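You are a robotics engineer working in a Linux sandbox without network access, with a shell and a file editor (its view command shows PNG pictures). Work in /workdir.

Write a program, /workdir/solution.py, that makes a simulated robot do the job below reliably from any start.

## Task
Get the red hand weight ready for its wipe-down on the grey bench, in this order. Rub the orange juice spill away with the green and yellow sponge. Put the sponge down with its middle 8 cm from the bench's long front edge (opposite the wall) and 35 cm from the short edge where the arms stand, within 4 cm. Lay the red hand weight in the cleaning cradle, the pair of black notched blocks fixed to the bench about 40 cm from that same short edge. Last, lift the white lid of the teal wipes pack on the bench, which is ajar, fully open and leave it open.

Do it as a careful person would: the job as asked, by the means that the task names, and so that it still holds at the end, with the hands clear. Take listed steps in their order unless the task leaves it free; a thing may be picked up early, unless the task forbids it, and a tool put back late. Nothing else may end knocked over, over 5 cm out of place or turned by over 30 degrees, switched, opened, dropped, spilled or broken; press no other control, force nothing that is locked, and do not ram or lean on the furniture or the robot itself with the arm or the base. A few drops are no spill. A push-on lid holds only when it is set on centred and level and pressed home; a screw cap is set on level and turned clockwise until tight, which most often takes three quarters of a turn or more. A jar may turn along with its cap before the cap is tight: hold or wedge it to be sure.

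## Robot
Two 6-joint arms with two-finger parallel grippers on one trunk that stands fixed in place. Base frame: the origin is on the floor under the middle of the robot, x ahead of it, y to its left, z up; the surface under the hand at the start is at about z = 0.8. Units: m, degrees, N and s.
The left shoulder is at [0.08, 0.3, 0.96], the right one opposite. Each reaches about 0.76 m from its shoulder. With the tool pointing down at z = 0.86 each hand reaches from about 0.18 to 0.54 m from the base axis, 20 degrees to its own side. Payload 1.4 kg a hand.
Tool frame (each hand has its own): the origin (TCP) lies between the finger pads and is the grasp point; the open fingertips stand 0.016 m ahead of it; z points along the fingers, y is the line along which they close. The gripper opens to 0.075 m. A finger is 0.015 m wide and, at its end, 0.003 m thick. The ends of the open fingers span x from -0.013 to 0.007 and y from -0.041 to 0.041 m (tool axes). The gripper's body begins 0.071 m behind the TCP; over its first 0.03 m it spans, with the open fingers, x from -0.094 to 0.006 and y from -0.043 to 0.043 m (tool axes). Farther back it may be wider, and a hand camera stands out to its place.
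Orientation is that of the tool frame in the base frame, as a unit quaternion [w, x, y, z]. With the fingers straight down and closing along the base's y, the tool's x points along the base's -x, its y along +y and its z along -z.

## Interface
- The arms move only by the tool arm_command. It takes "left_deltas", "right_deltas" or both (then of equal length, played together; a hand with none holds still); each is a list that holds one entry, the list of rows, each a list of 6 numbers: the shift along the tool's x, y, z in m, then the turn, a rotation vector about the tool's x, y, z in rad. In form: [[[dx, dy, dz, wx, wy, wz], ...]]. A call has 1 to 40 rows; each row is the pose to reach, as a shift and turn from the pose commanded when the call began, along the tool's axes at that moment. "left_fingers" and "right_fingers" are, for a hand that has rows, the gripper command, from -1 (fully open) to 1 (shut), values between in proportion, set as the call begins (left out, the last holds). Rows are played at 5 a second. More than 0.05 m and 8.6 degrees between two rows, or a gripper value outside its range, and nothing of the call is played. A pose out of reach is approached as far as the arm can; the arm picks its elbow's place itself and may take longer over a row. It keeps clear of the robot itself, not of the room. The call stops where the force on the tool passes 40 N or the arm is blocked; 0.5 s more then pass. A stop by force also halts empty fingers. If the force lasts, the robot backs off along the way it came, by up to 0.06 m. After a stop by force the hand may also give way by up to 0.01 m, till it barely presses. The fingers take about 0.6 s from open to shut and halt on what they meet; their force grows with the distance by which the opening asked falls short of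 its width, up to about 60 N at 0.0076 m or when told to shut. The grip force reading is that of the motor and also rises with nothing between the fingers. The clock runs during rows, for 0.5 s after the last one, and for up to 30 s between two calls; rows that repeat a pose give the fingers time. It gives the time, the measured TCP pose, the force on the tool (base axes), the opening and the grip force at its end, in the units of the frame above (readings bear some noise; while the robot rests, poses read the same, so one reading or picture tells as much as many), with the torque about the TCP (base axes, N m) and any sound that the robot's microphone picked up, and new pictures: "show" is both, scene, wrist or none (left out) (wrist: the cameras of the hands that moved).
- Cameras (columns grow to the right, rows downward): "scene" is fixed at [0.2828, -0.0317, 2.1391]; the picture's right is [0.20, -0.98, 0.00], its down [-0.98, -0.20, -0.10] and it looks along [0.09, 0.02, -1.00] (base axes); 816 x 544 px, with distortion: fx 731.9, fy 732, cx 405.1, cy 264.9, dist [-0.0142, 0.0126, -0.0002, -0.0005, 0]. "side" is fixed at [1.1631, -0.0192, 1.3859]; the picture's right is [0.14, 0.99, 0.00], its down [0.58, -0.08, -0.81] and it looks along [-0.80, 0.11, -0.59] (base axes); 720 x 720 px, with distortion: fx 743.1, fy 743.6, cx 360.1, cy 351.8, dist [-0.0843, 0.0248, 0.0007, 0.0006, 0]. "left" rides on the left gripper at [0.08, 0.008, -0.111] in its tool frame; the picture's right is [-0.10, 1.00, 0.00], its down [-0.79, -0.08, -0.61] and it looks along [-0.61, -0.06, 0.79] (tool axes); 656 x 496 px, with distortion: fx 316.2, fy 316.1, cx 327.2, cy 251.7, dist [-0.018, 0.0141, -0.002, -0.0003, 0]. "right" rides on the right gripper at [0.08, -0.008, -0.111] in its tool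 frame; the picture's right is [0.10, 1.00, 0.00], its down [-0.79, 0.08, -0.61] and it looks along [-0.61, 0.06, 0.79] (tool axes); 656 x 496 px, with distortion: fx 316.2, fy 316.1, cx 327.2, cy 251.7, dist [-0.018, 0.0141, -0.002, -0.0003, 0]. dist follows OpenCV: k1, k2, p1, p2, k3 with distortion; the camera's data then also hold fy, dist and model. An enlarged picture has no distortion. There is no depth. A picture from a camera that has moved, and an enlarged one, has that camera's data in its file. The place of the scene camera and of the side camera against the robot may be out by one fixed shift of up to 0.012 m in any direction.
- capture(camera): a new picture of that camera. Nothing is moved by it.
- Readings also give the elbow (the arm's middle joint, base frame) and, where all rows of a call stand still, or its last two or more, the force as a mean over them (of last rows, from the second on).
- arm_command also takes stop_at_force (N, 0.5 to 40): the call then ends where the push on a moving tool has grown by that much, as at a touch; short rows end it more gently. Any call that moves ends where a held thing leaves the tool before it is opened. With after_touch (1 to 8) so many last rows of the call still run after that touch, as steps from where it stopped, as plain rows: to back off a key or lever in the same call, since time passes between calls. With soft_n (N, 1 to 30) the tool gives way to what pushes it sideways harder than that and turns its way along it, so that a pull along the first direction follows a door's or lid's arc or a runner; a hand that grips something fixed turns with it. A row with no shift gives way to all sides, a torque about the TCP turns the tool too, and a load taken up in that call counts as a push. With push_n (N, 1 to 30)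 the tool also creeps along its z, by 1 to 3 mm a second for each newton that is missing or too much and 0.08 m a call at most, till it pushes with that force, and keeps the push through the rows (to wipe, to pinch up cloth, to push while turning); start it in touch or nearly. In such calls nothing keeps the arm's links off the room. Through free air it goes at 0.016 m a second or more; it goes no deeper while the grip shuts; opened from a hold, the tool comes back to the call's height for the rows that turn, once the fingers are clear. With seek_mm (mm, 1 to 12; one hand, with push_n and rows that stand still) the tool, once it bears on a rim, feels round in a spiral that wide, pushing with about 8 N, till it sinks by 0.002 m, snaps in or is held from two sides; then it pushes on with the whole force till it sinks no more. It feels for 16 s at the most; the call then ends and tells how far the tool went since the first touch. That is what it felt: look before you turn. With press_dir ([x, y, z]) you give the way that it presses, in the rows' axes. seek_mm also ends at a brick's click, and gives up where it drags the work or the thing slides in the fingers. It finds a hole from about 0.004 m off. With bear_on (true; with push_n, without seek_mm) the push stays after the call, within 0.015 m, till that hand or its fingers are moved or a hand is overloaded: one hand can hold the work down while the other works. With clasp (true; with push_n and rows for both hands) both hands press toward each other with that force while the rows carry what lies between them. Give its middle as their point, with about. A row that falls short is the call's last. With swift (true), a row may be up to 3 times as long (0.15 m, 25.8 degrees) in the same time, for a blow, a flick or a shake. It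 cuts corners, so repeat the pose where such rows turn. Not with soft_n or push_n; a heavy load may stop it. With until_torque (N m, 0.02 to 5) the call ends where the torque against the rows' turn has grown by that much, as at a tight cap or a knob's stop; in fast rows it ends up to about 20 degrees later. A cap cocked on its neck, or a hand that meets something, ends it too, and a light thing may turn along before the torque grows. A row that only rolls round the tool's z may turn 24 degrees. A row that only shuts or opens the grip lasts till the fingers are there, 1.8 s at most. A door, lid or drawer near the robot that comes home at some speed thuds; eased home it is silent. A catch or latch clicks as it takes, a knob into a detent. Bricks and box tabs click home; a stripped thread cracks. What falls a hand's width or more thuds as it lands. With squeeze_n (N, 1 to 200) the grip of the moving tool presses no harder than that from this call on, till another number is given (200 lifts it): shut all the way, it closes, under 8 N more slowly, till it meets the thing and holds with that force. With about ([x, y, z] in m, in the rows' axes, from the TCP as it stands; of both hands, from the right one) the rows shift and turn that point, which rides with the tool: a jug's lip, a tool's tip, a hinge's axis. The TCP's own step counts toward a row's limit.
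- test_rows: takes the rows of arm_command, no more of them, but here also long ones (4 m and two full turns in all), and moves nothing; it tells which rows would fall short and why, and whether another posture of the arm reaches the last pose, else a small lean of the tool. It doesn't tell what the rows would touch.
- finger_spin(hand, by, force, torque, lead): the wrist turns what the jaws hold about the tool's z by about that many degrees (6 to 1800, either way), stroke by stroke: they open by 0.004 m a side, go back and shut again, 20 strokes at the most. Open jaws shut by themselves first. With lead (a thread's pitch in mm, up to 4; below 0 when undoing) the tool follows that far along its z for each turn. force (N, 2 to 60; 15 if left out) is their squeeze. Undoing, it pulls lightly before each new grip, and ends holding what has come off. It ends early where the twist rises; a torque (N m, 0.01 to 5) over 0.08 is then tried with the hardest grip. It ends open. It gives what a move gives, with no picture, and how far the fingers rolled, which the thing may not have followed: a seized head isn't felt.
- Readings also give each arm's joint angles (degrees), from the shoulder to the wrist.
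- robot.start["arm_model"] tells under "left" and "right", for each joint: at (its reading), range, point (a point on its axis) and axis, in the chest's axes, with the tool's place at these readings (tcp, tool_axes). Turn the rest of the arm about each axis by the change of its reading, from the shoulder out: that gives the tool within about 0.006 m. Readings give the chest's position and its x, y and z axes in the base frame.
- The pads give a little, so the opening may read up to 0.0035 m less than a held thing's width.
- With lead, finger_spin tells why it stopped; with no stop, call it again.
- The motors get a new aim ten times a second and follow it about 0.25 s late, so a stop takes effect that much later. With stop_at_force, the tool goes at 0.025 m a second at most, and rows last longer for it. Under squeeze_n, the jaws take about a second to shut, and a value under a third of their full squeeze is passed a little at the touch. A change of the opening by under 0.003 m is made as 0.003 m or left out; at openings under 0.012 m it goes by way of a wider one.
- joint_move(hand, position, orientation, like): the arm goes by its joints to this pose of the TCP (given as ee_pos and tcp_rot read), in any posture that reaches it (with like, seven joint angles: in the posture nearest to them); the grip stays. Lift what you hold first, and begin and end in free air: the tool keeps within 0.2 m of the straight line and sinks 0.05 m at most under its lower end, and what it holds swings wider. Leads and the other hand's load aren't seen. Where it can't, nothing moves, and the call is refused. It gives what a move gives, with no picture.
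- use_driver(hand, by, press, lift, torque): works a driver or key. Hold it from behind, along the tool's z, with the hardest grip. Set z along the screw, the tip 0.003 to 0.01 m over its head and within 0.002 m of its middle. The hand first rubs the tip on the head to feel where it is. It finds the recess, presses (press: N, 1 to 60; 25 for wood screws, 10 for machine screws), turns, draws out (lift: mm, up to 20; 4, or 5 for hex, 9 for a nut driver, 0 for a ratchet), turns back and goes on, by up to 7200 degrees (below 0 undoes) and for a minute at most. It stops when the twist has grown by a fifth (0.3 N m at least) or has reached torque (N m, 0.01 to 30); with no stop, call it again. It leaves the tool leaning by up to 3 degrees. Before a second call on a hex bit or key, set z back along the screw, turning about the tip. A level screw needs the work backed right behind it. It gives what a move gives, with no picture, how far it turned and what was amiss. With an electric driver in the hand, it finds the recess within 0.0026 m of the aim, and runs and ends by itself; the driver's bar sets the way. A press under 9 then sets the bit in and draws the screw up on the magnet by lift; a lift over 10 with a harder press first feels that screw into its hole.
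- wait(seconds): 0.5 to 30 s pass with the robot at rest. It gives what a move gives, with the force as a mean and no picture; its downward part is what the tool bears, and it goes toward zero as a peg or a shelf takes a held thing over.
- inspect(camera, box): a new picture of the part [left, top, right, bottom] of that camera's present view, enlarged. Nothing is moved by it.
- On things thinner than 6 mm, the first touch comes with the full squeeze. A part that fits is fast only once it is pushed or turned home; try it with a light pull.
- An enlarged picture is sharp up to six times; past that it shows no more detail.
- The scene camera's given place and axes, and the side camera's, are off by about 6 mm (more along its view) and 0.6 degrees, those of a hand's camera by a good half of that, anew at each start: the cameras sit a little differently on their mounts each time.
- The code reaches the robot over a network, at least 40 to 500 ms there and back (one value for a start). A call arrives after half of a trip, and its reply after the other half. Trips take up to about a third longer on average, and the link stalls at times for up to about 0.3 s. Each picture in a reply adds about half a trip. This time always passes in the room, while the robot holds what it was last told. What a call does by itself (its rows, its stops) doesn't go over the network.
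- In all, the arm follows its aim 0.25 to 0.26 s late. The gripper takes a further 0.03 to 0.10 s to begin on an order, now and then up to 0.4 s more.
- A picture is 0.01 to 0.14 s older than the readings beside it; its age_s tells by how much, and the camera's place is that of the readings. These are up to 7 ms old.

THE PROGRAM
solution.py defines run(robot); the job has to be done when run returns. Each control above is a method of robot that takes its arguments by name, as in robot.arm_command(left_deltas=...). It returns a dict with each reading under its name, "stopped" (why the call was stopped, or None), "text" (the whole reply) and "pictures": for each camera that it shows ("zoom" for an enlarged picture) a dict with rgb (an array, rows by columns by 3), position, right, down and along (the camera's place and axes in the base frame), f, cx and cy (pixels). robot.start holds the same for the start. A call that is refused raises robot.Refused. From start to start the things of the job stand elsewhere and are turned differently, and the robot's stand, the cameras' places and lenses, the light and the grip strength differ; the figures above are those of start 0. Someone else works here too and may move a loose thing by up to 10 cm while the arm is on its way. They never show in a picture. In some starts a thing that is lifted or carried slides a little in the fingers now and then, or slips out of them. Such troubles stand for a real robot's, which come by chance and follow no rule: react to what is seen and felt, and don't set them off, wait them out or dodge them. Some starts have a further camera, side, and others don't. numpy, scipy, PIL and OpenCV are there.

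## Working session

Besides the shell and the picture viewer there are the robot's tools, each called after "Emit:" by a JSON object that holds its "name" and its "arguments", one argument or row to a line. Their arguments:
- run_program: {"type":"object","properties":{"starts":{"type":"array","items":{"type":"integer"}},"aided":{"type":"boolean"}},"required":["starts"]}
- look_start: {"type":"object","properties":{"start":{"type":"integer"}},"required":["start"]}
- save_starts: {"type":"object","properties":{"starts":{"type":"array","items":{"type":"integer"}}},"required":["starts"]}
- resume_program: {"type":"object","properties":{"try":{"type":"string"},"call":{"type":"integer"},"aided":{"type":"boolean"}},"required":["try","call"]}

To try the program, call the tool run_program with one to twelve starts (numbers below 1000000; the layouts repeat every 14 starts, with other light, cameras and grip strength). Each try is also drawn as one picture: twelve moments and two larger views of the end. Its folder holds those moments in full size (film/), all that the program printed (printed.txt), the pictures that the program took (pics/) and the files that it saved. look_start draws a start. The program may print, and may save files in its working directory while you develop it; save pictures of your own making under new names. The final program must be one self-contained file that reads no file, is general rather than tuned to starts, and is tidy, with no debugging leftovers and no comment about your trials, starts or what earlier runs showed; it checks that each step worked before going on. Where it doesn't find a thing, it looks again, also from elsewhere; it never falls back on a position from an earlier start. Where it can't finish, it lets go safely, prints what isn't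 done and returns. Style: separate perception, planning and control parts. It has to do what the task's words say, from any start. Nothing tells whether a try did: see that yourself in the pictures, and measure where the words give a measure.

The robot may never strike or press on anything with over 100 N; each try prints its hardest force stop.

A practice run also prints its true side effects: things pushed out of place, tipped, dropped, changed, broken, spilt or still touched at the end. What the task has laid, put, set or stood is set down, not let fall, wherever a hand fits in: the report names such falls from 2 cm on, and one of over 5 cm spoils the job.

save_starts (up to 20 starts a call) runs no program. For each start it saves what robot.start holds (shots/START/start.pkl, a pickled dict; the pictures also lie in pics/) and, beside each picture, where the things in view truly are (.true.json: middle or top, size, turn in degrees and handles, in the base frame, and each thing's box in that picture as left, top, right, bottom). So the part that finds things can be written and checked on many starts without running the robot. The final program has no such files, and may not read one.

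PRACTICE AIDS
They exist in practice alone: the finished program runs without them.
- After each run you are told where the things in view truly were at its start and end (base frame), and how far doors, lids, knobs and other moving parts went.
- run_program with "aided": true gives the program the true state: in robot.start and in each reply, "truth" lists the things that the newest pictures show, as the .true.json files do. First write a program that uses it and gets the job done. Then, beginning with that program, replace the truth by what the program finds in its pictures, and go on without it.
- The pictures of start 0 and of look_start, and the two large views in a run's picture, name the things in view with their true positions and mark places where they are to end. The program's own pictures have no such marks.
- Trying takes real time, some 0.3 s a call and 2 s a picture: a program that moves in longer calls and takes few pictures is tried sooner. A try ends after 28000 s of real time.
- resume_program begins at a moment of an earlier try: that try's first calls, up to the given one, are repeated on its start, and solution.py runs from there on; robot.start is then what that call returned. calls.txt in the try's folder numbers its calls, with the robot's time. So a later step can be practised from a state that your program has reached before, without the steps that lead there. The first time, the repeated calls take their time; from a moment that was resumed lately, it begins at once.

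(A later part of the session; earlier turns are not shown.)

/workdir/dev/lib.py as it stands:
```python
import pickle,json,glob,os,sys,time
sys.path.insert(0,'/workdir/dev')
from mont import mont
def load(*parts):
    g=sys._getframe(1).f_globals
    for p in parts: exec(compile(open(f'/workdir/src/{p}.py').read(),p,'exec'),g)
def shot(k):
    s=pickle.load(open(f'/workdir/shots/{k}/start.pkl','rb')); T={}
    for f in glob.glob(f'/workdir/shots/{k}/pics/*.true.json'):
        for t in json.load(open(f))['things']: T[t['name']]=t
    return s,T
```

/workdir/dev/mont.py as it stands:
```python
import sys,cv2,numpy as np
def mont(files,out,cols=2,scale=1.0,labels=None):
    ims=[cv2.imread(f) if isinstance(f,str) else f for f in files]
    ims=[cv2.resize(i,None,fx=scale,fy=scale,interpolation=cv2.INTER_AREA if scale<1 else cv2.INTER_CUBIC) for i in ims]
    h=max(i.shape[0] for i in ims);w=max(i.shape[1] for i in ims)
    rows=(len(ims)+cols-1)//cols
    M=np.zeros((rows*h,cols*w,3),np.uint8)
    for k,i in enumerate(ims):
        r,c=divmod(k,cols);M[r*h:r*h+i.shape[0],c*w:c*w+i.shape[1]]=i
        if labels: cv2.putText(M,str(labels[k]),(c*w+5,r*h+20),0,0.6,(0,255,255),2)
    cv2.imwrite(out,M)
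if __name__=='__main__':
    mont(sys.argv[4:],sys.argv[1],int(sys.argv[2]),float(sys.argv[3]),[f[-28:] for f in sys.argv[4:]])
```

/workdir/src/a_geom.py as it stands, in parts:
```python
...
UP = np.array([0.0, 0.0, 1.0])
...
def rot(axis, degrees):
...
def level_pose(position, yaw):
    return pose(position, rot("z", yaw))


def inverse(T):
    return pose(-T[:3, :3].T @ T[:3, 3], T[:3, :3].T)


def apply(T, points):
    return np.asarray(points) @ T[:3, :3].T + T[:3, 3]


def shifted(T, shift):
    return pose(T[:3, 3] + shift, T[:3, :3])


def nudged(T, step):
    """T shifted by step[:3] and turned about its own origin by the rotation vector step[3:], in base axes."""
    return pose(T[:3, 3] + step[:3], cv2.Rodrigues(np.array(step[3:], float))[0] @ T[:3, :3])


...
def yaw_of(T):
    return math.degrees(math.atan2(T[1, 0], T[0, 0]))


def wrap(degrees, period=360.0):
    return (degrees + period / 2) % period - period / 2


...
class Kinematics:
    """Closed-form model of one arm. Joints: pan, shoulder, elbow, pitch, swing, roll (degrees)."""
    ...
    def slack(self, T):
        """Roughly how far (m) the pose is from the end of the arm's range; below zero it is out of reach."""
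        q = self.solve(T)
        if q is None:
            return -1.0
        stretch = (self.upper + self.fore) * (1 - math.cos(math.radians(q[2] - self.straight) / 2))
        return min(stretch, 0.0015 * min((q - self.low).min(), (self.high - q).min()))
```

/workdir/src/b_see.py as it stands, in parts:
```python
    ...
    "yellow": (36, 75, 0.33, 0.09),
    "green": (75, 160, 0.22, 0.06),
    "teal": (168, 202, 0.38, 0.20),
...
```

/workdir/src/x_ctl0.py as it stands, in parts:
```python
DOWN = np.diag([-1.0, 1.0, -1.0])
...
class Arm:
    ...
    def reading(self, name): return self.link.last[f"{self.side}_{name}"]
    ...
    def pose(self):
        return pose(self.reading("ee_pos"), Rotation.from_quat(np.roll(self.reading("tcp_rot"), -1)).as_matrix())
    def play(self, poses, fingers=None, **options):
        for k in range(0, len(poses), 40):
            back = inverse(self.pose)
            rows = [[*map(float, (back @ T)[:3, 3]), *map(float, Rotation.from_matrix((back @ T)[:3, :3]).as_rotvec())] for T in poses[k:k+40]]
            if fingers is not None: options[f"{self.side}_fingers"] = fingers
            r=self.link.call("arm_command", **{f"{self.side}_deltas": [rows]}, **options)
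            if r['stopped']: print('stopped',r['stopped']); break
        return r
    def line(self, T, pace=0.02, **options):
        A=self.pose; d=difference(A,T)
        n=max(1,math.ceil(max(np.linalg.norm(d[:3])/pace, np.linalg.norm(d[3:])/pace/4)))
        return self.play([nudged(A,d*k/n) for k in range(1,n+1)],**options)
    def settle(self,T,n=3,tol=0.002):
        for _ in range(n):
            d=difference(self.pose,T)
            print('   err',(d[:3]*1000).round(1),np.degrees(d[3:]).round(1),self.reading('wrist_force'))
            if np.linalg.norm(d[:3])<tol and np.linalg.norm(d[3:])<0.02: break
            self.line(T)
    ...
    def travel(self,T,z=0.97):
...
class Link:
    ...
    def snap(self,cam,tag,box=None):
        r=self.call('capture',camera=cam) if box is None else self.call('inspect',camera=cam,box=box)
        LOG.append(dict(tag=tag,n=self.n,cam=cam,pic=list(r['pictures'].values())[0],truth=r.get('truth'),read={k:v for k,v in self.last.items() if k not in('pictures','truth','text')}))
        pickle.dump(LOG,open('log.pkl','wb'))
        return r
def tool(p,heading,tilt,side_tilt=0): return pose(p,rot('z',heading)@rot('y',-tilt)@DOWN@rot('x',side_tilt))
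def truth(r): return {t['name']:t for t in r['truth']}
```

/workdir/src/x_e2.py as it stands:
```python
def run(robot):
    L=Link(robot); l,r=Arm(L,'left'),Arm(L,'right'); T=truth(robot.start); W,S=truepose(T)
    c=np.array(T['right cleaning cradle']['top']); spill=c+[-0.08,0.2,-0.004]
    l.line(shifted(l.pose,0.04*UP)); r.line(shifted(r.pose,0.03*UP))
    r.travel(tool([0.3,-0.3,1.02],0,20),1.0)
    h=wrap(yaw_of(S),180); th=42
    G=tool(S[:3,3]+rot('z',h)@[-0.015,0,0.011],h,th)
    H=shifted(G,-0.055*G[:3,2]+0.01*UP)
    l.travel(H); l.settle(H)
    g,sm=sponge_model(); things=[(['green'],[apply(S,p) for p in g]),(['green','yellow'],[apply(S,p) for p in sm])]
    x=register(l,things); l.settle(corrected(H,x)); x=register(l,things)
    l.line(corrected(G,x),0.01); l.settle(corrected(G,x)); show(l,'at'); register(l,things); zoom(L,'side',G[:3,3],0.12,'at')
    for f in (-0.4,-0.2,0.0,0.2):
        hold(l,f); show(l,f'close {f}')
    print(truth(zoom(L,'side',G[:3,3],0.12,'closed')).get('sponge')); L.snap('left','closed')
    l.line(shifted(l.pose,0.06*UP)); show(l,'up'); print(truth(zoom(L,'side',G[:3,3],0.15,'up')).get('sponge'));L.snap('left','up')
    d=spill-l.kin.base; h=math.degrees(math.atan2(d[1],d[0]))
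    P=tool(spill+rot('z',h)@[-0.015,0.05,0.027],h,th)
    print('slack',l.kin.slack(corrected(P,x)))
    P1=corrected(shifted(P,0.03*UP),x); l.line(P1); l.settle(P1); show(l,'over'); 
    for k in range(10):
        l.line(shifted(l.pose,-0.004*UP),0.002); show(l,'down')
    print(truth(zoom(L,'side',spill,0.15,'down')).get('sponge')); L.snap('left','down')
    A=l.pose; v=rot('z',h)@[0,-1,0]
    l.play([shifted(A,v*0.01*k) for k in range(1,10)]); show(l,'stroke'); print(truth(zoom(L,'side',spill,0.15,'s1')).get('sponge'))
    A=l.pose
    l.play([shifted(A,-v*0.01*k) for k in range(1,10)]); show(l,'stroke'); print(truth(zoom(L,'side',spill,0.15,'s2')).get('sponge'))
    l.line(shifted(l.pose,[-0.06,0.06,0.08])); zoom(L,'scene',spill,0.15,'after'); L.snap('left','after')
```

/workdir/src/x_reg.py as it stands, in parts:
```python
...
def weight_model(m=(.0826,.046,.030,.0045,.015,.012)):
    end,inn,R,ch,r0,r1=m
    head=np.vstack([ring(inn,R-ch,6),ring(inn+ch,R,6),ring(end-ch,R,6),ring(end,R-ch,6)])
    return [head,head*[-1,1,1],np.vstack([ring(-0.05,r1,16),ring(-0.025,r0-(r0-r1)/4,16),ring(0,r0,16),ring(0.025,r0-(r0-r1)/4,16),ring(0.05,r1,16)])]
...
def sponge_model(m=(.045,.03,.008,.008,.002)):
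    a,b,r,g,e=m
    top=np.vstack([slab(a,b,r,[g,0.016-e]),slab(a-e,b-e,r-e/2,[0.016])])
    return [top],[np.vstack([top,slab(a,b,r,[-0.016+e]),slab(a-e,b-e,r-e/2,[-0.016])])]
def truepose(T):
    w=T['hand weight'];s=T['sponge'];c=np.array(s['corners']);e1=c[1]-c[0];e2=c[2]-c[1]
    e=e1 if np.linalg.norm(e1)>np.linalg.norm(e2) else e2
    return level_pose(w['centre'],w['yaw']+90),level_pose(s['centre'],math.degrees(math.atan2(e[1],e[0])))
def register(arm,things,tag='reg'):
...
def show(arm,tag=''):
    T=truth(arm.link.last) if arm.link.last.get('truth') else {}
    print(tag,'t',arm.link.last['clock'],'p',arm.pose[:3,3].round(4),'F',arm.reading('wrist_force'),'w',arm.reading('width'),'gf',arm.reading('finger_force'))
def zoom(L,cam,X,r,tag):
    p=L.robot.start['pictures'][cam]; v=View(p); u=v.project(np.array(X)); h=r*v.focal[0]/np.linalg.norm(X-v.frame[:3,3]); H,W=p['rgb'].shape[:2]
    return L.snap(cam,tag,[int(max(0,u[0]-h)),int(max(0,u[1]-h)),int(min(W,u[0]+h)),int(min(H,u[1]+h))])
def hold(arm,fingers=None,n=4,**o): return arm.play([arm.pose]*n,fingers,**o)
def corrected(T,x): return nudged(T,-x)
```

View /workdir/dev/m1.png

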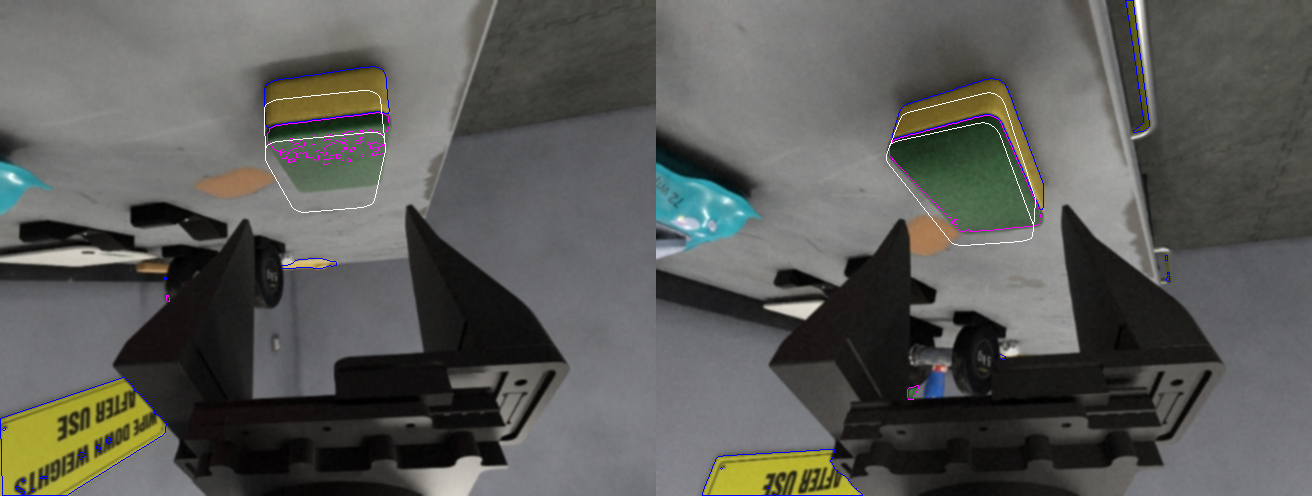

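```bash
cd /workdir; sed -i 's/"green": (75, 160, 0.22, 0.06),/"green": (75, 165, 0.11, 0.06),/' src/b_see.py
python3 - <<'E'
s=open('src/x_reg.py').read()
s=s.replace("def corrected(T,x): return nudged(T,-x)","""def corrected(T,x):
    x=x.copy(); x[3:]-=T[:3,1]*(T[:3,1]@x[3:]); return nudged(T,-x)""")
open('src/x_reg.py','w').write(s)
s=open('src/x_e2.py').read()
s=s.replace("th=42","th=44").replace("[-0.015,0.05,0.027]","[-0.02,0.05,0.027]").replace("(-0.4,-0.2,0.0,0.2)","(-0.4,-0.2,0.0)")
open('src/x_e2.py','w').write(s)
E
cat src/a_geom.py src/b_see.py src/x_ctl0.py src/x_reg.py src/x_e2.py > solution.py
```

```text
(no output)
```

Emit:
{"name": "run_program", "arguments": {
  "starts": [8],
  "aided": true
}}

```text
start 8: the program ran to its end; ended at 59 s after 43 calls; force stops 0; side effects: sponge is still touched; picture: runs/005_start8/film.png
truly, at the start (base frame, m): sponge middle [0.567, 0.156, 0.816]; hand weight middle [0.384, 0.102, 0.826], turned 23.0 degrees; right cleaning cradle top [0.73, -0.16, 0.804], turned 90.0 degrees; bench wipes pack lid middle [0.487, -0.145, 0.873], turned to 30.0 degrees (shut 0.0, open 150.0); paper cup middle [0.41, -0.43, 0.856], turned 90.0 degrees; wet wipe middle [0.48, -0.145, 0.834], its own corners [[0.498, -0.065, 0.833], [0.462, -0.065, 0.834], [0.462, -0.225, 0.834], [0.498, -0.225, 0.833]], 39% lying open; wipes pack middle [0.48, -0.145, 0.823], turned 180.0 degrees; dial middle [0.53, -0.43, 0.848], turned to 0.0 degrees (shut 0.0, open 355.0); kitchen timer middle [0.53, -0.43, 0.817], turned -180.0 degrees; right bench drawer middle [0.627, 0.07, 0.66], slid to 0.0 (shut 0.0, open 0.36); kitchen scale tare button middle [0.795, -0.314, 0.819], slid to -0.0 (shut 0.0, open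 0.002)
truly, at the end (base frame, m): sponge middle [0.61, 0.143, 0.877]; cleaning bench top top [1.03, -0.14, 0.8], turned 90.0 degrees; hand weight middle [0.384, 0.102, 0.826], turned 23.0 degrees; right cleaning cradle top [0.73, -0.16, 0.804], turned 90.0 degrees; bench wipes pack lid middle [0.487, -0.145, 0.873], turned to 30.0 degrees (shut 0.0, open 150.0); paper cup middle [0.41, -0.43, 0.856], turned 90.0 degrees; wet wipe middle [0.48, -0.145, 0.834], its own corners [[0.498, -0.065, 0.833], [0.462, -0.065, 0.834], [0.462, -0.225, 0.834], [0.498, -0.225, 0.833]], 39% lying open; wipes pack middle [0.48, -0.145, 0.823], turned 180.0 degrees; dial middle [0.53, -0.43, 0.848], turned to 0.0 degrees (shut 0.0, open 355.0); kitchen timer middle [0.53, -0.43, 0.817], turned -180.0 degrees
truly, parts that move: bench wipes pack lid turns from 0 (shut) to 150 (open) degrees: 30 at the start, 30 to 30 on the way, 30 at the end; dial turns from 0 (shut) to 355 (open) degrees: 0 at the start, 0 to 0 on the way, 0 at the end; right bench drawer slides from 0 (shut) to 360 (open) mm: 0 at the start, 0 to 0 on the way, 0 at the end; kitchen scale tare button slides from 0 (shut) to 2 (open) mm: -0 at the start, -0 to -0 on the way, -0 at the end
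31 0.1578 0.8223] F [-0.6, -0.1, 0.9] w 0.0513 gf 3.6
stopped stopped in row 1 (left hand): the held thing left the tool; the commanded pose is now the measured one
close -0.2 t 22.3 p [0.5545 0.1572 0.8234] F [-0.4, 0.3, 1.2] w 0.0435 gf 4.2
stopped stopped in row 4 (left hand): the held thing left the tool; the commanded pose is now the measured one
close 0.0 t 24.0 p [0.5556 0.1565 0.8242] F [-0.2, -0.2, 2.3] w 0.0366 gf 3.0
{'name': 'sponge', 'centre': [0.572, 0.151, 0.818], 'corners': [[0.527, 0.124, 0.809], [0.613, 0.117, 0.829], [0.618, 0.178, 0.805], [0.533, 0.188, 0.807]], 'top_z': 0.837}
up t 26.9 p [0.5526 0.1567 0.8748] F [4.5, -0.5, -2.7] w 0.0381 gf 5.2
{'name': 'sponge', 'centre': [0.568, 0.153, 0.866], 'corners': [[0.523, 0.125, 0.856], [0.609, 0.117, 0.852], [0.615, 0.179, 0.854], [0.53, 0.189, 0.854]], 'top_z': 0.885}
slack 0.04159729058846226
   err [ -5.    1.4 -18.5] [ 0.5  1.2 -0.6] [-7.1, 3.0, 0.7]
   err [-1.5  0.7 -2.5] [-0.1  0.1  0.2] [-0.5, -1.4, 1.5]
   err [ 3.  -0.5  6.5] [-0.3 -0.8  0.3] [-6.0, 2.3, 0.1]
over t 33.4 p [0.6492 0.0964 0.8462] F [2.2, 0.0, -0.8] w 0.0381 gf 4.7
down t 34.9 p [0.6506 0.0963 0.8463] F [2.6, -1.2, 1.3] w 0.0381 gf 5.1
down t 36.3 p [0.6501 0.0964 0.8438] F [2.1, -1.1, 1.3] w 0.0381 gf 4.8
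down t 37.8 p [0.651  0.0959 0.8434] F [0.5, -0.7, 2.6] w 0.0381 gf 4.7
down t 39.2 p [0.6512 0.0952 0.8408] F [0.3, -0.4, 0.6] w 0.0381 gf 5.4
down t 40.7 p [0.6514 0.0958 0.8368] F [-4.1, 1.2, 1.8] w 0.0381 gf 4.9
down t 42.1 p [0.6521 0.0959 0.8334] F [-4.1, 0.6, 2.4] w 0.0381 gf 4.9
down t 43.5 p [0.651  0.0962 0.8283] F [0.1, 0.7, 1.3] w 0.0381 gf 5.0
down t 45.0 p [0.6523 0.0955 0.8264] F [-3.6, 1.8, 1.6] w 0.0381 gf 5.3
down t 46.5 p [0.6538 0.095  0.8259] F [0.1, 0.1, 3.3] w 0.0381 gf 5.5
down t 47.9 p [0.6543 0.0949 0.8247] F [-2.6, 1.1, 3.3] w 0.0382 gf 5.7
{'name': 'sponge', 'centre': [0.666, 0.085, 0.817], 'corners': [[0.616, 0.071, 0.809], [0.696, 0.04, 0.829], [0.719, 0.096, 0.804], [0.64, 0.13, 0.806]], 'top_z': 0.836}
stroke t 51.8 p [0.6244 0.0194 0.8253] F [-1.6, 2.4, 2.6] w 0.0382 gf 5.4
{'name': 'sponge', 'centre': [0.639, 0.012, 0.818], 'corners': [[0.589, 0.0, 0.806], [0.669, -0.033, 0.829], [0.692, 0.025, 0.806], [0.613, 0.058, 0.807]], 'top_z': 0.836}
stroke t 55.1 p [0.6555 0.0864 0.824 ] F [-7.9, 1.8, 0.8] w 0.0382 gf 5.2
{'name': 'sponge', 'centre': [0.667, 0.074, 0.818], 'corners': [[0.617, 0.06, 0.81], [0.695, 0.027, 0.805], [0.72, 0.084, 0.83], [0.64, 0.118, 0.804]], 'top_z': 0.836}
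```

```bash
cd /workdir; d=$(ls -d runs/* | tail -1); head -19 $d/printed.txt | cut -c1-250; python3 dev/mont.py dev/m1.png 4 0.6 $(ls $d/pics/*.png | grep -v 000_ | sort | sed -n '3,14p')
```

```text
   err [ -2.9  -0.6 -11.3] [0.  1.3 0.1] [-2.2, 1.3, 0.7]
   err [-1.3  0.2 -0.8] [0.1 0.1 0. ] [3.4, -0.5, 0.9]
reg reg 368 [ 0.5 -2.   5.4] [-0.4 -5.5 -2. ] 0.4 0.9
   err [-1.8  2.3 -6.2] [-0.1  0.2  2.1] [3.4, -0.5, 0.9]
   err [ 0.   0.1 -0.9] [ 0.1 -0.   0. ] [0.2, 0.4, 1.8]
reg reg 358 [ 1.  -2.   5.7] [-0.6 -5.4 -2.2] 0.38 0.89
   err [ 6.1 -0.3  4.5] [-0.  -0.8 -0.2] [-4.3, 0.3, 0.8]
   err [-0.6  1.5  0.3] [ 0.1  0.2 -0.2] [-4.8, 1.3, 1.3]
at t 17.3 p [0.5518 0.1583 0.821 ] F [-4.8, 1.3, 1.3] w 0.075 gf 0.1
reg reg 296 [-2.2 -3.3 10.5] [-0.3 -4.9 -1.7] 0.74 11.16
stopped stopped in row 1 (left hand): the held thing left the tool; the commanded pose is now the measured one
close -0.4 t 20.7 p [0.5531 0.1578 0.8223] F [-0.6, -0.1, 0.9] w 0.0513 gf 3.6
stopped stopped in row 1 (left hand): the held thing left the tool; the commanded pose is now the measured one
close -0.2 t 22.3 p [0.5545 0.1572 0.8234] F [-0.4, 0.3, 1.2] w 0.0435 gf 4.2
stopped stopped in row 4 (left hand): the held thing left the tool; the commanded pose is now the measured one
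close 0.0 t 24.0 p [0.5556 0.1565 0.8242] F [-0.2, -0.2, 2.3] w 0.0366 gf 3.0
{'name': 'sponge', 'centre': [0.572, 0.151, 0.818], 'corners': [[0.527, 0.124, 0.809], [0.613, 0.117, 0.829], [0.618, 0.178, 0.805], [0.533, 0.188, 0.807]], 'top_z': 0.837}
up t 26.9 p [0.5526 0.1567 0.8748] F [4.5, -0.5, -2.7] w 0.0381 gf 5.2
{'name': 'sponge', 'centre': [0.568, 0.153, 0.866], 'corners': [[0.523, 0.125, 0.856], [0.609, 0.117, 0.852], [0.615, 0.179, 0.854], [0.53, 0.189, 0.854]], 'top_z': 0.885}
```

View /workdir/dev/m1.png

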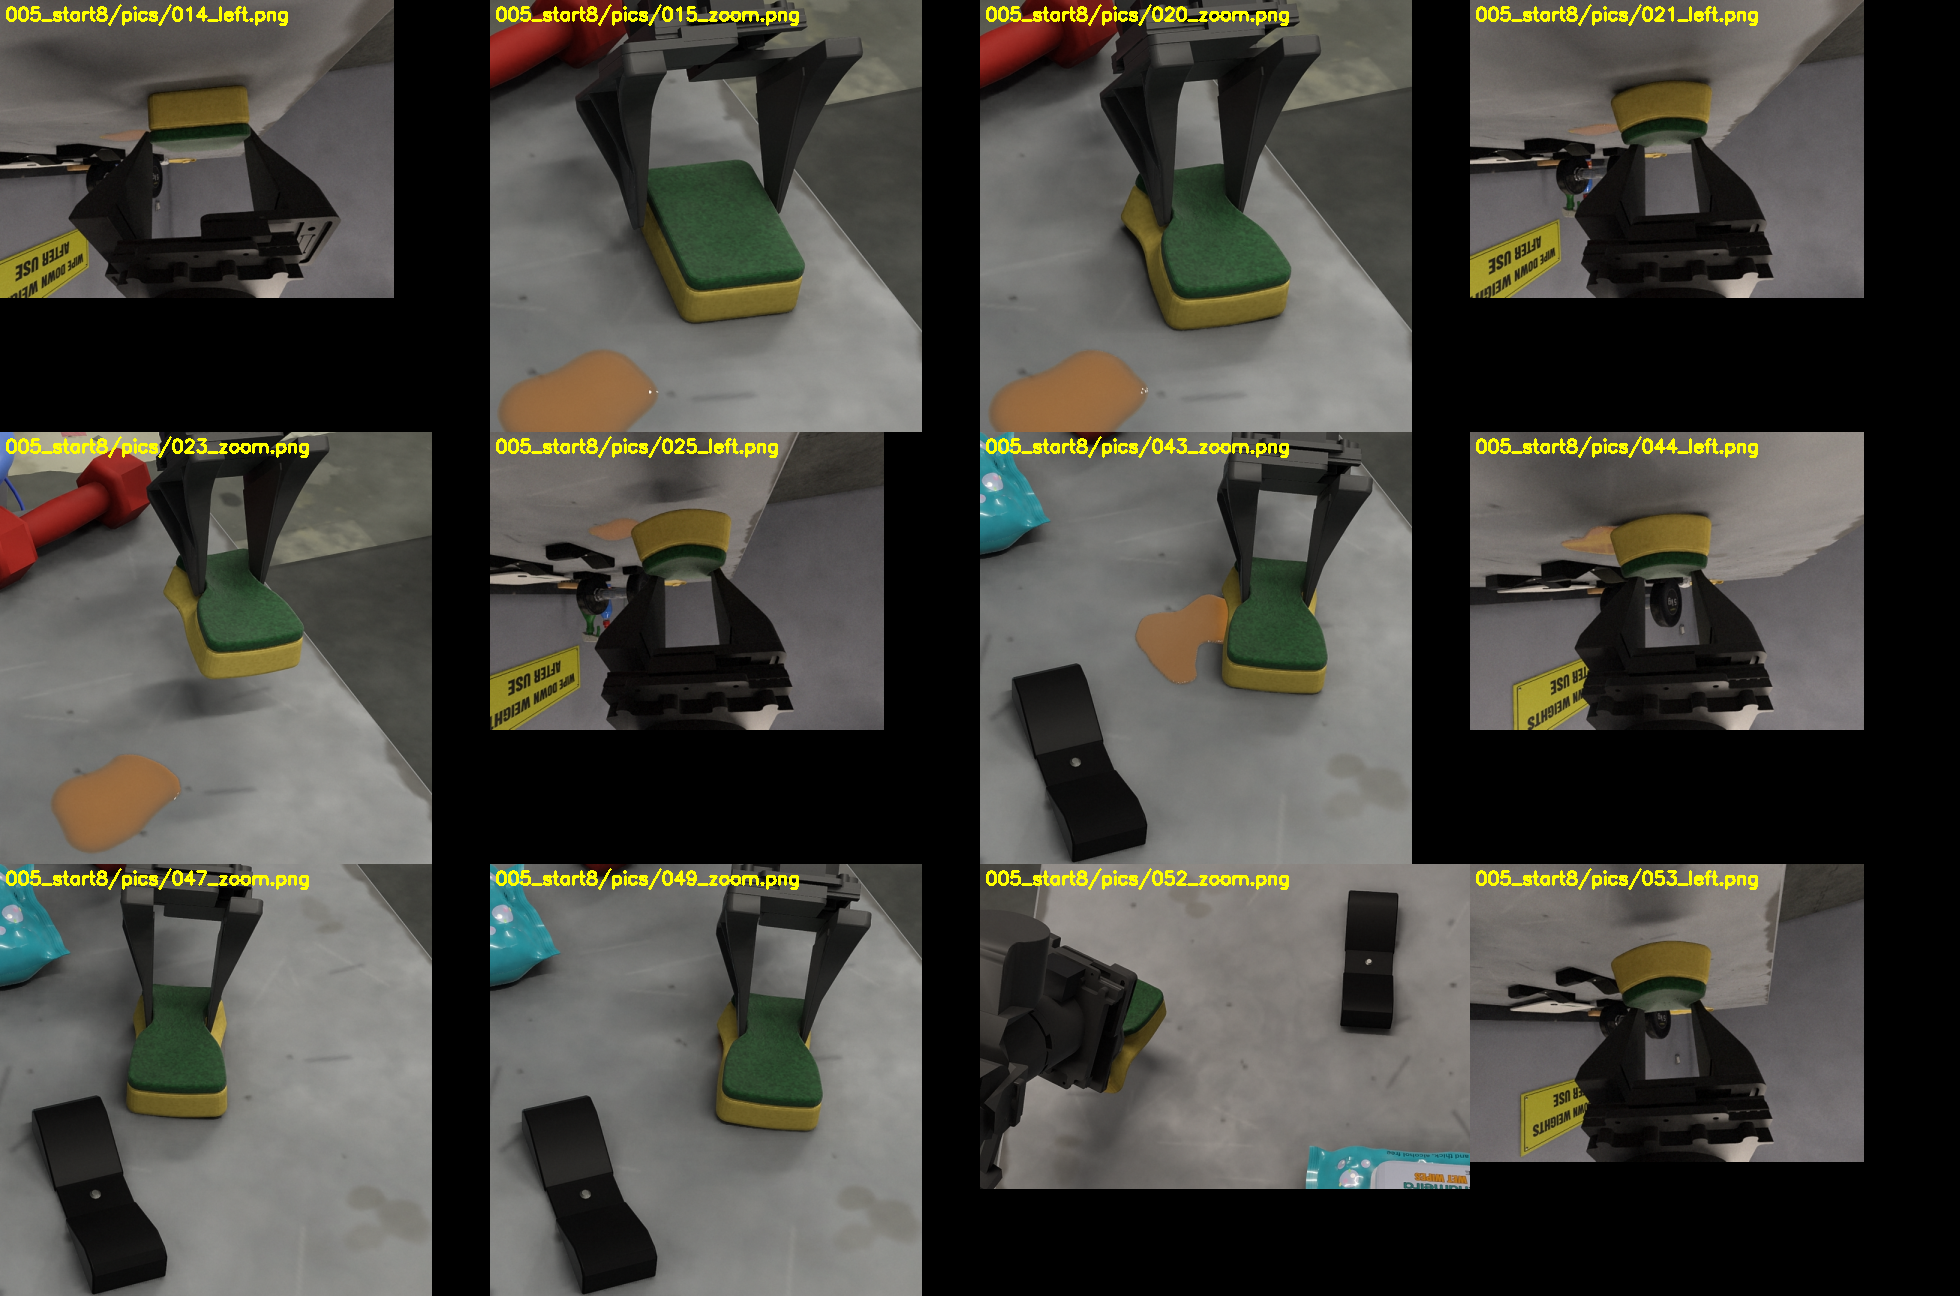

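```bash
cd /workdir; cat > src/x_e3.py <<'E'
def run(robot):
    L=Link(robot); l,r=Arm(L,'left'),Arm(L,'right'); T=truth(robot.start); W,S=truepose(T)
    c=np.array(T['right cleaning cradle']['top']); pk=T['bench wipes pack lid']
    l.line(shifted(l.pose,0.04*UP)); r.line(shifted(r.pose,0.03*UP))
    r.travel(tool([0.3,-0.3,1.02],0,20),1.0)
    # slide the sponge
    h=wrap(yaw_of(S)+90,180); th=42
    G=tool(S[:3,3]+rot('z',h)@[-0.005,0,0.016+0.017],h,th); print('slack',l.kin.slack(G))
    H=shifted(G,-0.05*G[:3,2]+0.005*UP)
    l.travel(H); l.settle(H)
    g,sm=sponge_model(); things=[(['green'],[apply(S,p) for p in g]),(['green','yellow'],[apply(S,p) for p in sm])]
    x=register(l,things); hold(l,-0.2)
    G1=corrected(shifted(G,0.008*UP),x); l.line(G1,0.01); l.settle(G1)
    l.line(shifted(l.pose,-0.022*UP),0.004); show(l,'pressed'); print(truth(zoom(L,'side',G[:3,3],0.15,'at')).get('sponge'))
    A=l.pose
    l.play([nudged(A,np.array([-0.05,-0.02,0,0,0,math.radians(40)])*k/15) for k in range(1,16)]); show(l,'slid'); t=zoom(L,'side',G[:3,3],0.15,'at'); print(truth(t).get('sponge'))
    l.line(shifted(l.pose,0.05*UP)); hold(l,-1)
    # weight, left
    h=wrap(yaw_of(W)-0,180); G=tool(W[:3,3],h,0)
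    for hh in (h,h-180,h+180):
        if l.kin.slack(tool(W[:3,3],hh,0))>l.kin.slack(G): G=tool(W[:3,3],hh,0)
    print('slack',l.kin.slack(G))
    H=shifted(G,-0.07*G[:3,2]+0.03*G[:3,0]); l.travel(H); l.settle(H)
    things=[(['red'],[apply(W,p) for p in weight_model()])]
    x=register(l,things); G1=nudged(G,-x); l.settle(shifted(G1,0.05*UP)); l.line(G1,0.01); l.settle(G1); register(l,things)
    hold(l,1,6); show(l,'closed'); hold(l,1,3); show(l,'closed'); zoom(L,'side',G[:3,3],0.15,'wl')
    l.line(shifted(l.pose,0.08*UP),0.01); show(l,'up'); print(truth(zoom(L,'side',G[:3,3],0.15,'wl')).get('hand weight')); L.snap('left','held')
    grip=inverse(G)@W
    best=None
    for yaw in range(0,360,15):
        P=level_pose([0.42,c[1]+0.19,0.826],yaw)
        if abs(wrap(yaw-150,180))<1 and (best is None or l.kin.slack(P@inverse(grip))>l.kin.slack(best@inverse(grip))): best=P
    P=nudged(best@inverse(grip),-x); print('slack',l.kin.slack(P))
    l.travel(shifted(P,0.05*UP),0.93); l.settle(shifted(P,0.05*UP)); print(truth(zoom(L,'side',P[:3,3],0.15,'wl')).get('hand weight'))
    for k in range(12):
        l.line(shifted(l.pose,-0.008*UP),0.004); show(l,'down')
        if l.reading('wrist_force')[2]>4: break
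    hold(l,-0.3,5); show(l,'open'); l.line(shifted(l.pose,0.08*UP),0.01); 
    l.travel(tool([0.3,0.5,1.0],40,20)); t=truth(L.snap('scene','s')); W,S=truepose(t); print(t['hand weight'])
    # weight, right
    best=None
    for f in (0,180):
      for th0 in (0,10,20,30):
        G=W@pose((0,0,0),rot('z',f)@rot('x',th0*(1 if f else -1)*np.sign(W[0,0]))@DOWN)
        print(f,th0,r.kin.slack(G).__round__(3),G[:3,0].round(2),G[:3,2].round(2))
E
cat src/a_geom.py src/b_see.py src/x_ctl0.py src/x_reg.py src/x_e3.py > solution.py
```

```text
(no output)
```

Emit:
{"name": "run_program", "arguments": {
  "starts": [6],
  "aided": true
}}

```text
start 6: the program ran to its end; ended at 77 s after 45 calls; force stops 0; side effects: sponge was laid on the spill, not wiped over it; picture: runs/006_start6/film.png
truly, at the start (base frame, m): sponge middle [0.673, 0.244, 0.816]; cleaning bench top top [1.03, -0.09, 0.8], turned 90.0 degrees; hand weight middle [0.431, 0.118, 0.826], turned 36.0 degrees; right cleaning cradle top [0.73, -0.11, 0.804], turned 90.0 degrees; bench wipes pack lid middle [0.487, -0.095, 0.873], turned to 30.0 degrees (shut 0.0, open 150.0); paper cup middle [0.41, -0.38, 0.856], turned 90.0 degrees; dial middle [0.53, -0.38, 0.848], turned to 0.0 degrees (shut 0.0, open 355.0); kitchen timer middle [0.53, -0.38, 0.817], turned -180.0 degrees; wet wipe middle [0.48, -0.095, 0.834], its own corners [[0.498, -0.015, 0.833], [0.462, -0.015, 0.834], [0.462, -0.175, 0.834], [0.498, -0.175, 0.833]], 39% lying open; wipes pack middle [0.48, -0.095, 0.823], turned 180.0 degrees; right bench drawer middle [0.627, 0.12, 0.66], slid to 0.0 (shut 0.0, open 0.36)
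truly, at the end (base frame, m): sponge middle [0.659, 0.249, 0.816]; cleaning bench top top [1.03, -0.09, 0.8], turned 90.0 degrees; hand weight middle [0.422, 0.083, 0.826], turned 60.0 degrees; right cleaning cradle top [0.73, -0.11, 0.804], turned 90.0 degrees; bench wipes pack lid middle [0.487, -0.095, 0.873], turned to 29.9 degrees (shut 0.0, open 150.0); paper cup middle [0.41, -0.38, 0.856], turned 90.0 degrees; dial middle [0.53, -0.38, 0.848], turned to 0.0 degrees (shut 0.0, open 355.0); kitchen timer middle [0.53, -0.38, 0.817], turned -180.0 degrees; wet wipe middle [0.48, -0.096, 0.834], its own corners [[0.498, -0.016, 0.833], [0.462, -0.016, 0.834], [0.462, -0.176, 0.834], [0.498, -0.176, 0.833]], 40% lying open; wipes pack middle [0.48, -0.095, 0.823], turned 180.0 degrees
truly, parts that move: bench wipes pack lid turns from 0 (shut) to 150 (open) degrees: 30 at the start, 29.9 to 30 on the way, 29.9 at the end; dial turns from 0 (shut) to 355 (open) degrees: 0 at the start, 0 to 0 on the way, 0 at the end; right bench drawer slides from 0 (shut) to 360 (open) mm: 0 at the start, 0 to 0 on the way, 0 at the end; middle bench drawer slides from 0 (shut) to 360 (open) mm: 0 at the start, 0 to 0 on the way, 0 at the end
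92, 0.842]], 'top_z': 0.864}
slack 0.0435687420849019
   err [ 0.5  0.7 -1. ] [-0.1 -0.1  0. ] [-4.3, 2.9, 0.6]
reg reg 200 [3.2 3.2 2.4] [-0.1  0.9 -0.4] 0.35 0.92
   err [ 14.9 -26.8 -23.4] [ 0.  -1.   0.4] [-4.3, 2.9, 0.6]
   err [ 2.5 -1.9  1.2] [ 0.1 -0.8 -0. ] [-8.1, 6.6, -1.1]
   err [-0.8  0.9  1. ] [-0.1 -0.   0.1] [-1.5, 1.9, 1.1]
   err [-2.2  1.7 -3.5] [ 0.3  0.6 -0. ] [0.2, 0.9, 2.0]
   err [-0.1 -0.1  1.2] [-0.  -0.1 -0. ] [-3.3, 0.6, 1.4]
reg reg 172 [4.3 3.7 0.9] [ 0.2  1.8 -0.4] 0.43 1.42
closed t 41.2 p [0.4279 0.1149 0.8224] F [1.7, -0.3, 1.5] w 0.0283 gf 57.6
closed t 42.6 p [0.4279 0.1149 0.8223] F [0.9, 0.3, 1.1] w 0.0283 gf 57.8
up t 45.6 p [0.4267 0.1151 0.8704] F [-4.4, 3.9, -12.8] w 0.0283 gf 58.3
{'name': 'hand weight', 'centre': [0.432, 0.117, 0.872], 'size': [0.06, 0.164, 0.052], 'yaw': 36.0, 'tilt': 2, 'foot_top_z': [0.843, 0.901]}
slack 0.04237463051819378
   err [-2.  -0.  -8.7] [0.1 0.7 0. ] [-7.6, 5.7, -9.4]
   err [-0.6 -0.  -0.5] [-0.1  0.1  0. ] [4.9, -1.9, -6.8]
{'name': 'hand weight', 'centre': [0.424, 0.082, 0.876], 'size': [0.06, 0.164, 0.052], 'yaw': 60.0, 'tilt': 1, 'foot_top_z': [0.849, 0.902]}
down t 52.6 p [0.4173 0.0767 0.8655] F [-0.1, 0.7, -7.6] w 0.0283 gf 57.8
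down t 54.0 p [0.4165 0.0767 0.8575] F [2.6, -0.7, -8.3] w 0.0283 gf 57.7
down t 55.4 p [0.4169 0.0766 0.8515] F [0.8, -0.2, -7.3] w 0.0283 gf 57.8
down t 56.8 p [0.4161 0.0769 0.8427] F [-1.1, 1.7, -8.1] w 0.0283 gf 58.1
down t 58.2 p [0.4161 0.0767 0.8341] F [-0.4, -0.2, -8.0] w 0.0283 gf 58.1
down t 59.6 p [0.4156 0.0772 0.8269] F [1.8, -0.3, -8.2] w 0.0283 gf 58.4
down t 61.0 p [0.4155 0.0774 0.8242] F [3.0, -1.4, -4.9] w 0.0283 gf 57.6
down t 62.4 p [0.4162 0.077  0.8234] F [3.6, -1.3, -1.9] w 0.0283 gf 57.9
down t 63.9 p [0.4165 0.0769 0.8228] F [6.8, -3.3, 2.3] w 0.0283 gf 58.0
down t 65.3 p [0.4165 0.0768 0.8223] F [7.8, -5.1, 4.7] w 0.0283 gf 58.4
open t 68.1 p [0.4165 0.0776 0.8227] F [1.0, 0.9, 0.2] w 0.0486 gf 0.0
{'name': 'hand weight', 'centre': [0.422, 0.083, 0.826], 'size': [0.06, 0.164, 0.052], 'yaw': 60.0, 'tilt': 0, 'foot_top_z': [0.8, 0.852]}
0 0 0.006 [ 0.87 -0.5   0.  ] [ 0.  0. -1.]
0 10 -1.0 [ 0.87 -0.5   0.  ] [-0.09 -0.15 -0.98]
0 20 -1.0 [ 0.87 -0.5   0.  ] [-0.17 -0.3  -0.94]
0 30 -1.0 [ 0.87 -0.5   0.  ] [-0.25 -0.43 -0.87]
180 0 -1.0 [-0.87  0.5   0.  ] [ 0.  0. -1.]
180 10 -1.0 [-0.87  0.5   0.  ] [-0.09 -0.15 -0.98]
180 20 -1.0 [-0.87  0.5   0.  ] [-0.17 -0.3  -0.94]
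180 30 -1.0 [-0.87  0.5   0.  ] [-0.25 -0.43 -0.87]
```

```bash
cd /workdir; d=$(ls -d runs/* | tail -1); head -28 $d/printed.txt | cut -c1-250; python3 dev/mont.py dev/m1.png 5 0.55 $(ls $d/pics/*.png | grep -v 000_ | sort | sed -n '1,10p')
```

```text
slack 0.04165842937078115
   err [ -0.7  -1.6 -16. ] [0.1 1.5 0. ] [-7.8, 1.4, -1.2]
   err [-0.4 -0.9  0.5] [-0.1 -0.   0.2] [0.6, -0.7, 0.3]
reg reg 387 [ 9.9  4.2 -8.7] [ 0.1  0.9 -1. ] 0.27 0.7
   err [-0.   1.   1.8] [0.1 0.  0.1] [-12.3, 2.8, -0.1]
   err [-0.5  0.7 -1.1] [0.1 0.  0.1] [-3.0, 1.0, 0.4]
pressed t 17.5 p [0.6621 0.2388 0.8536] F [0.2, 0.1, 2.7] w 0.0451 gf 0.1
{'name': 'sponge', 'centre': [0.674, 0.244, 0.816], 'corners': [[0.64, 0.286, 0.804], [0.647, 0.197, 0.803], [0.707, 0.202, 0.829], [0.7, 0.291, 0.829]], 'top_z': 0.832}
slid t 22.0 p [0.6182 0.2167 0.8554] F [-2.6, 1.5, 1.9] w 0.0451 gf 0.3
{'name': 'sponge', 'centre': [0.642, 0.238, 0.831], 'corners': [[0.593, 0.26, 0.822], [0.639, 0.184, 0.819], [0.692, 0.215, 0.84], [0.646, 0.292, 0.842]], 'top_z': 0.864}
slack 0.0435687420849019
   err [ 0.5  0.7 -1. ] [-0.1 -0.1  0. ] [-4.3, 2.9, 0.6]
reg reg 200 [3.2 3.2 2.4] [-0.1  0.9 -0.4] 0.35 0.92
   err [ 14.9 -26.8 -23.4] [ 0.  -1.   0.4] [-4.3, 2.9, 0.6]
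   err [ 2.5 -1.9  1.2] [ 0.1 -0.8 -0. ] [-8.1, 6.6, -1.1]
   err [-0.8  0.9  1. ] [-0.1 -0.   0.1] [-1.5, 1.9, 1.1]
   err [-2.2  1.7 -3.5] [ 0.3  0.6 -0. ] [0.2, 0.9, 2.0]
   err [-0.1 -0.1  1.2] [-0.  -0.1 -0. ] [-3.3, 0.6, 1.4]
reg reg 172 [4.3 3.7 0.9] [ 0.2  1.8 -0.4] 0.43 1.42
closed t 41.2 p [0.4279 0.1149 0.8224] F [1.7, -0.3, 1.5] w 0.0283 gf 57.6
closed t 42.6 p [0.4279 0.1149 0.8223] F [0.9, 0.3, 1.1] w 0.0283 gf 57.8
up t 45.6 p [0.4267 0.1151 0.8704] F [-4.4, 3.9, -12.8] w 0.0283 gf 58.3
{'name': 'hand weight', 'centre': [0.432, 0.117, 0.872], 'size': [0.06, 0.164, 0.052], 'yaw': 36.0, 'tilt': 2, 'foot_top_z': [0.843, 0.901]}
slack 0.04237463051819378
   err [-2.  -0.  -8.7] [0.1 0.7 0. ] [-7.6, 5.7, -9.4]
   err [-0.6 -0.  -0.5] [-0.1  0.1  0. ] [4.9, -1.9, -6.8]
{'name': 'hand weight', 'centre': [0.424, 0.082, 0.876], 'size': [0.06, 0.164, 0.052], 'yaw': 60.0, 'tilt': 1, 'foot_top_z': [0.849, 0.902]}
down t 52.6 p [0.4173 0.0767 0.8655] F [-0.1, 0.7, -7.6] w 0.0283 gf 57.8
```

View /workdir/dev/m1.png

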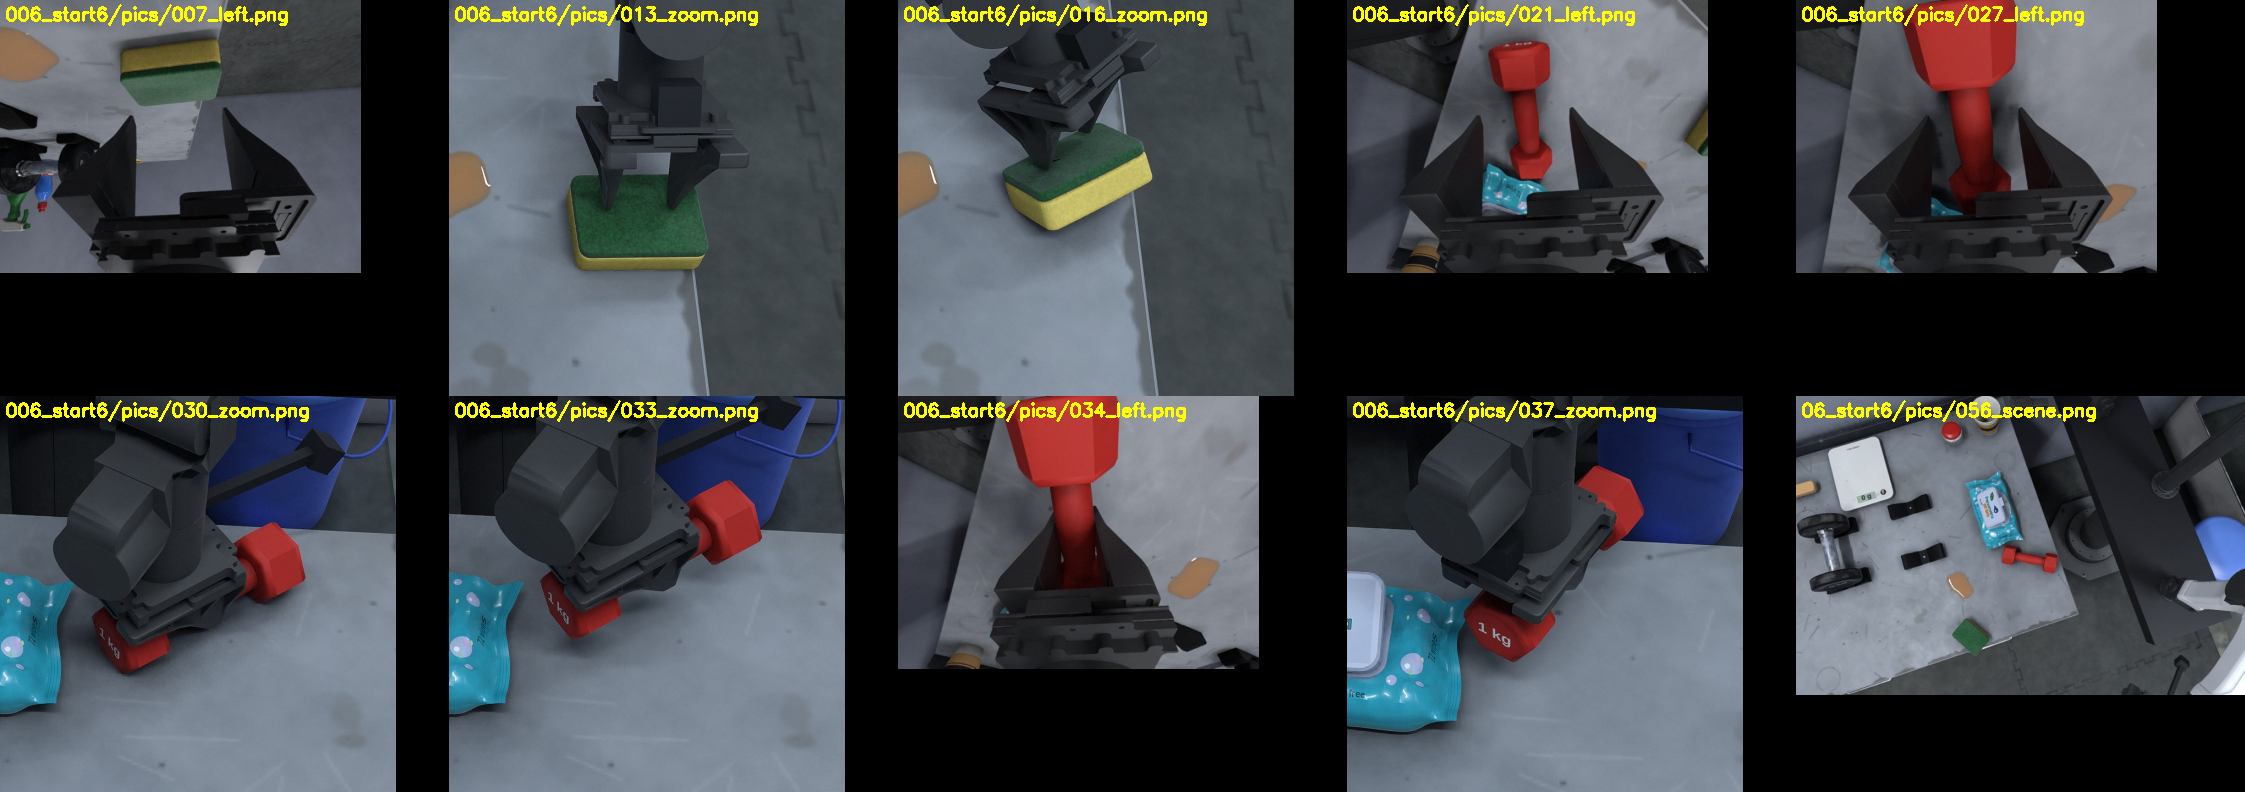

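```bash
cd /workdir; cat > dev/reach2.py <<'E'
from lib import *
load('a_geom')
s,T=shot(0); K=Kinematics(s,'left'); DOWN=np.diag([-1.,1,-1])
for phis,betas in [((0,),(0,)),((-8,0,8),(-8,0,8)),((-15,0,15),(0,)),((0,),(-15,0,15)),((-15,0,15),(-15,0,15)),((-20,0,20),(-15,0,15))]:
  out=[]
  for ang in (0,30,50,60,70,80,90):
    best=(0,)
    for f in (0,180):
      for th in range(-30,46,5):
        for ph in phis:
          for be in betas:
           for off in (-0.02,0.02):
            lo,hi=0.4,0.8
            R=rot('z',ang+f+be)@rot('x',ph)@rot('y',-th)@DOWN
            o=rot('z',ang)@[off,0,0]
            for r in np.arange(0.72,max(0.45,best[0]),-0.005):
                if K.slack(pose(np.array([0.06+r,0.3,0.826])+o,R))>0.012: best=(round(r,3),f,th,ph,be,off); break
    out.append(tuple(float(b) for b in best))
  print(phis,betas,[o[0] for o in out],out[-2:])
E
time python3 dev/reach2.py
```

```text
(0,) (0,) [0.675, 0.655, 0.61, 0.585, 0.555, 0.525, 0.51] [(0.525, 0.0, 40.0, 0.0, 0.0, 0.02), (0.51, 0.0, -10.0, 0.0, 0.0, -0.02)]
(-8, 0, 8) (-8, 0, 8) [0.68, 0.675, 0.65, 0.63, 0.605, 0.58, 0.555] [(0.58, 0.0, 45.0, -8.0, -8.0, 0.02), (0.555, 0.0, -25.0, -8.0, 8.0, -0.02)]
(-15, 0, 15) (0,) [0.675, 0.68, 0.66, 0.64, 0.61, 0.585, 0.575] [(0.585, 0.0, 25.0, -15.0, 0.0, -0.02), (0.575, 180.0, 25.0, 15.0, 0.0, -0.02)]
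(0,) (-15, 0, 15) [0.675, 0.67, 0.64, 0.62, 0.595, 0.57, 0.545] [(0.57, 180.0, -30.0, 0.0, -15.0, 0.02), (0.545, 0.0, -30.0, 0.0, 15.0, -0.02)]
(-15, 0, 15) (-15, 0, 15) [0.685, 0.685, 0.675, 0.66, 0.645, 0.62, 0.6] [(0.62, 0.0, 45.0, -15.0, -15.0, -0.02), (0.6, 0.0, 40.0, -15.0, -15.0, 0.02)]
(-20, 0, 20) (-15, 0, 15) [0.69, 0.69, 0.685, 0.675, 0.66, 0.64, 0.62] [(0.64, 0.0, 45.0, -20.0, -15.0, -0.02), (0.62, 0.0, 40.0, -20.0, -15.0, 0.02)]
real	0m8.208s
user	0m8.069s
sys	0m0.247s
```

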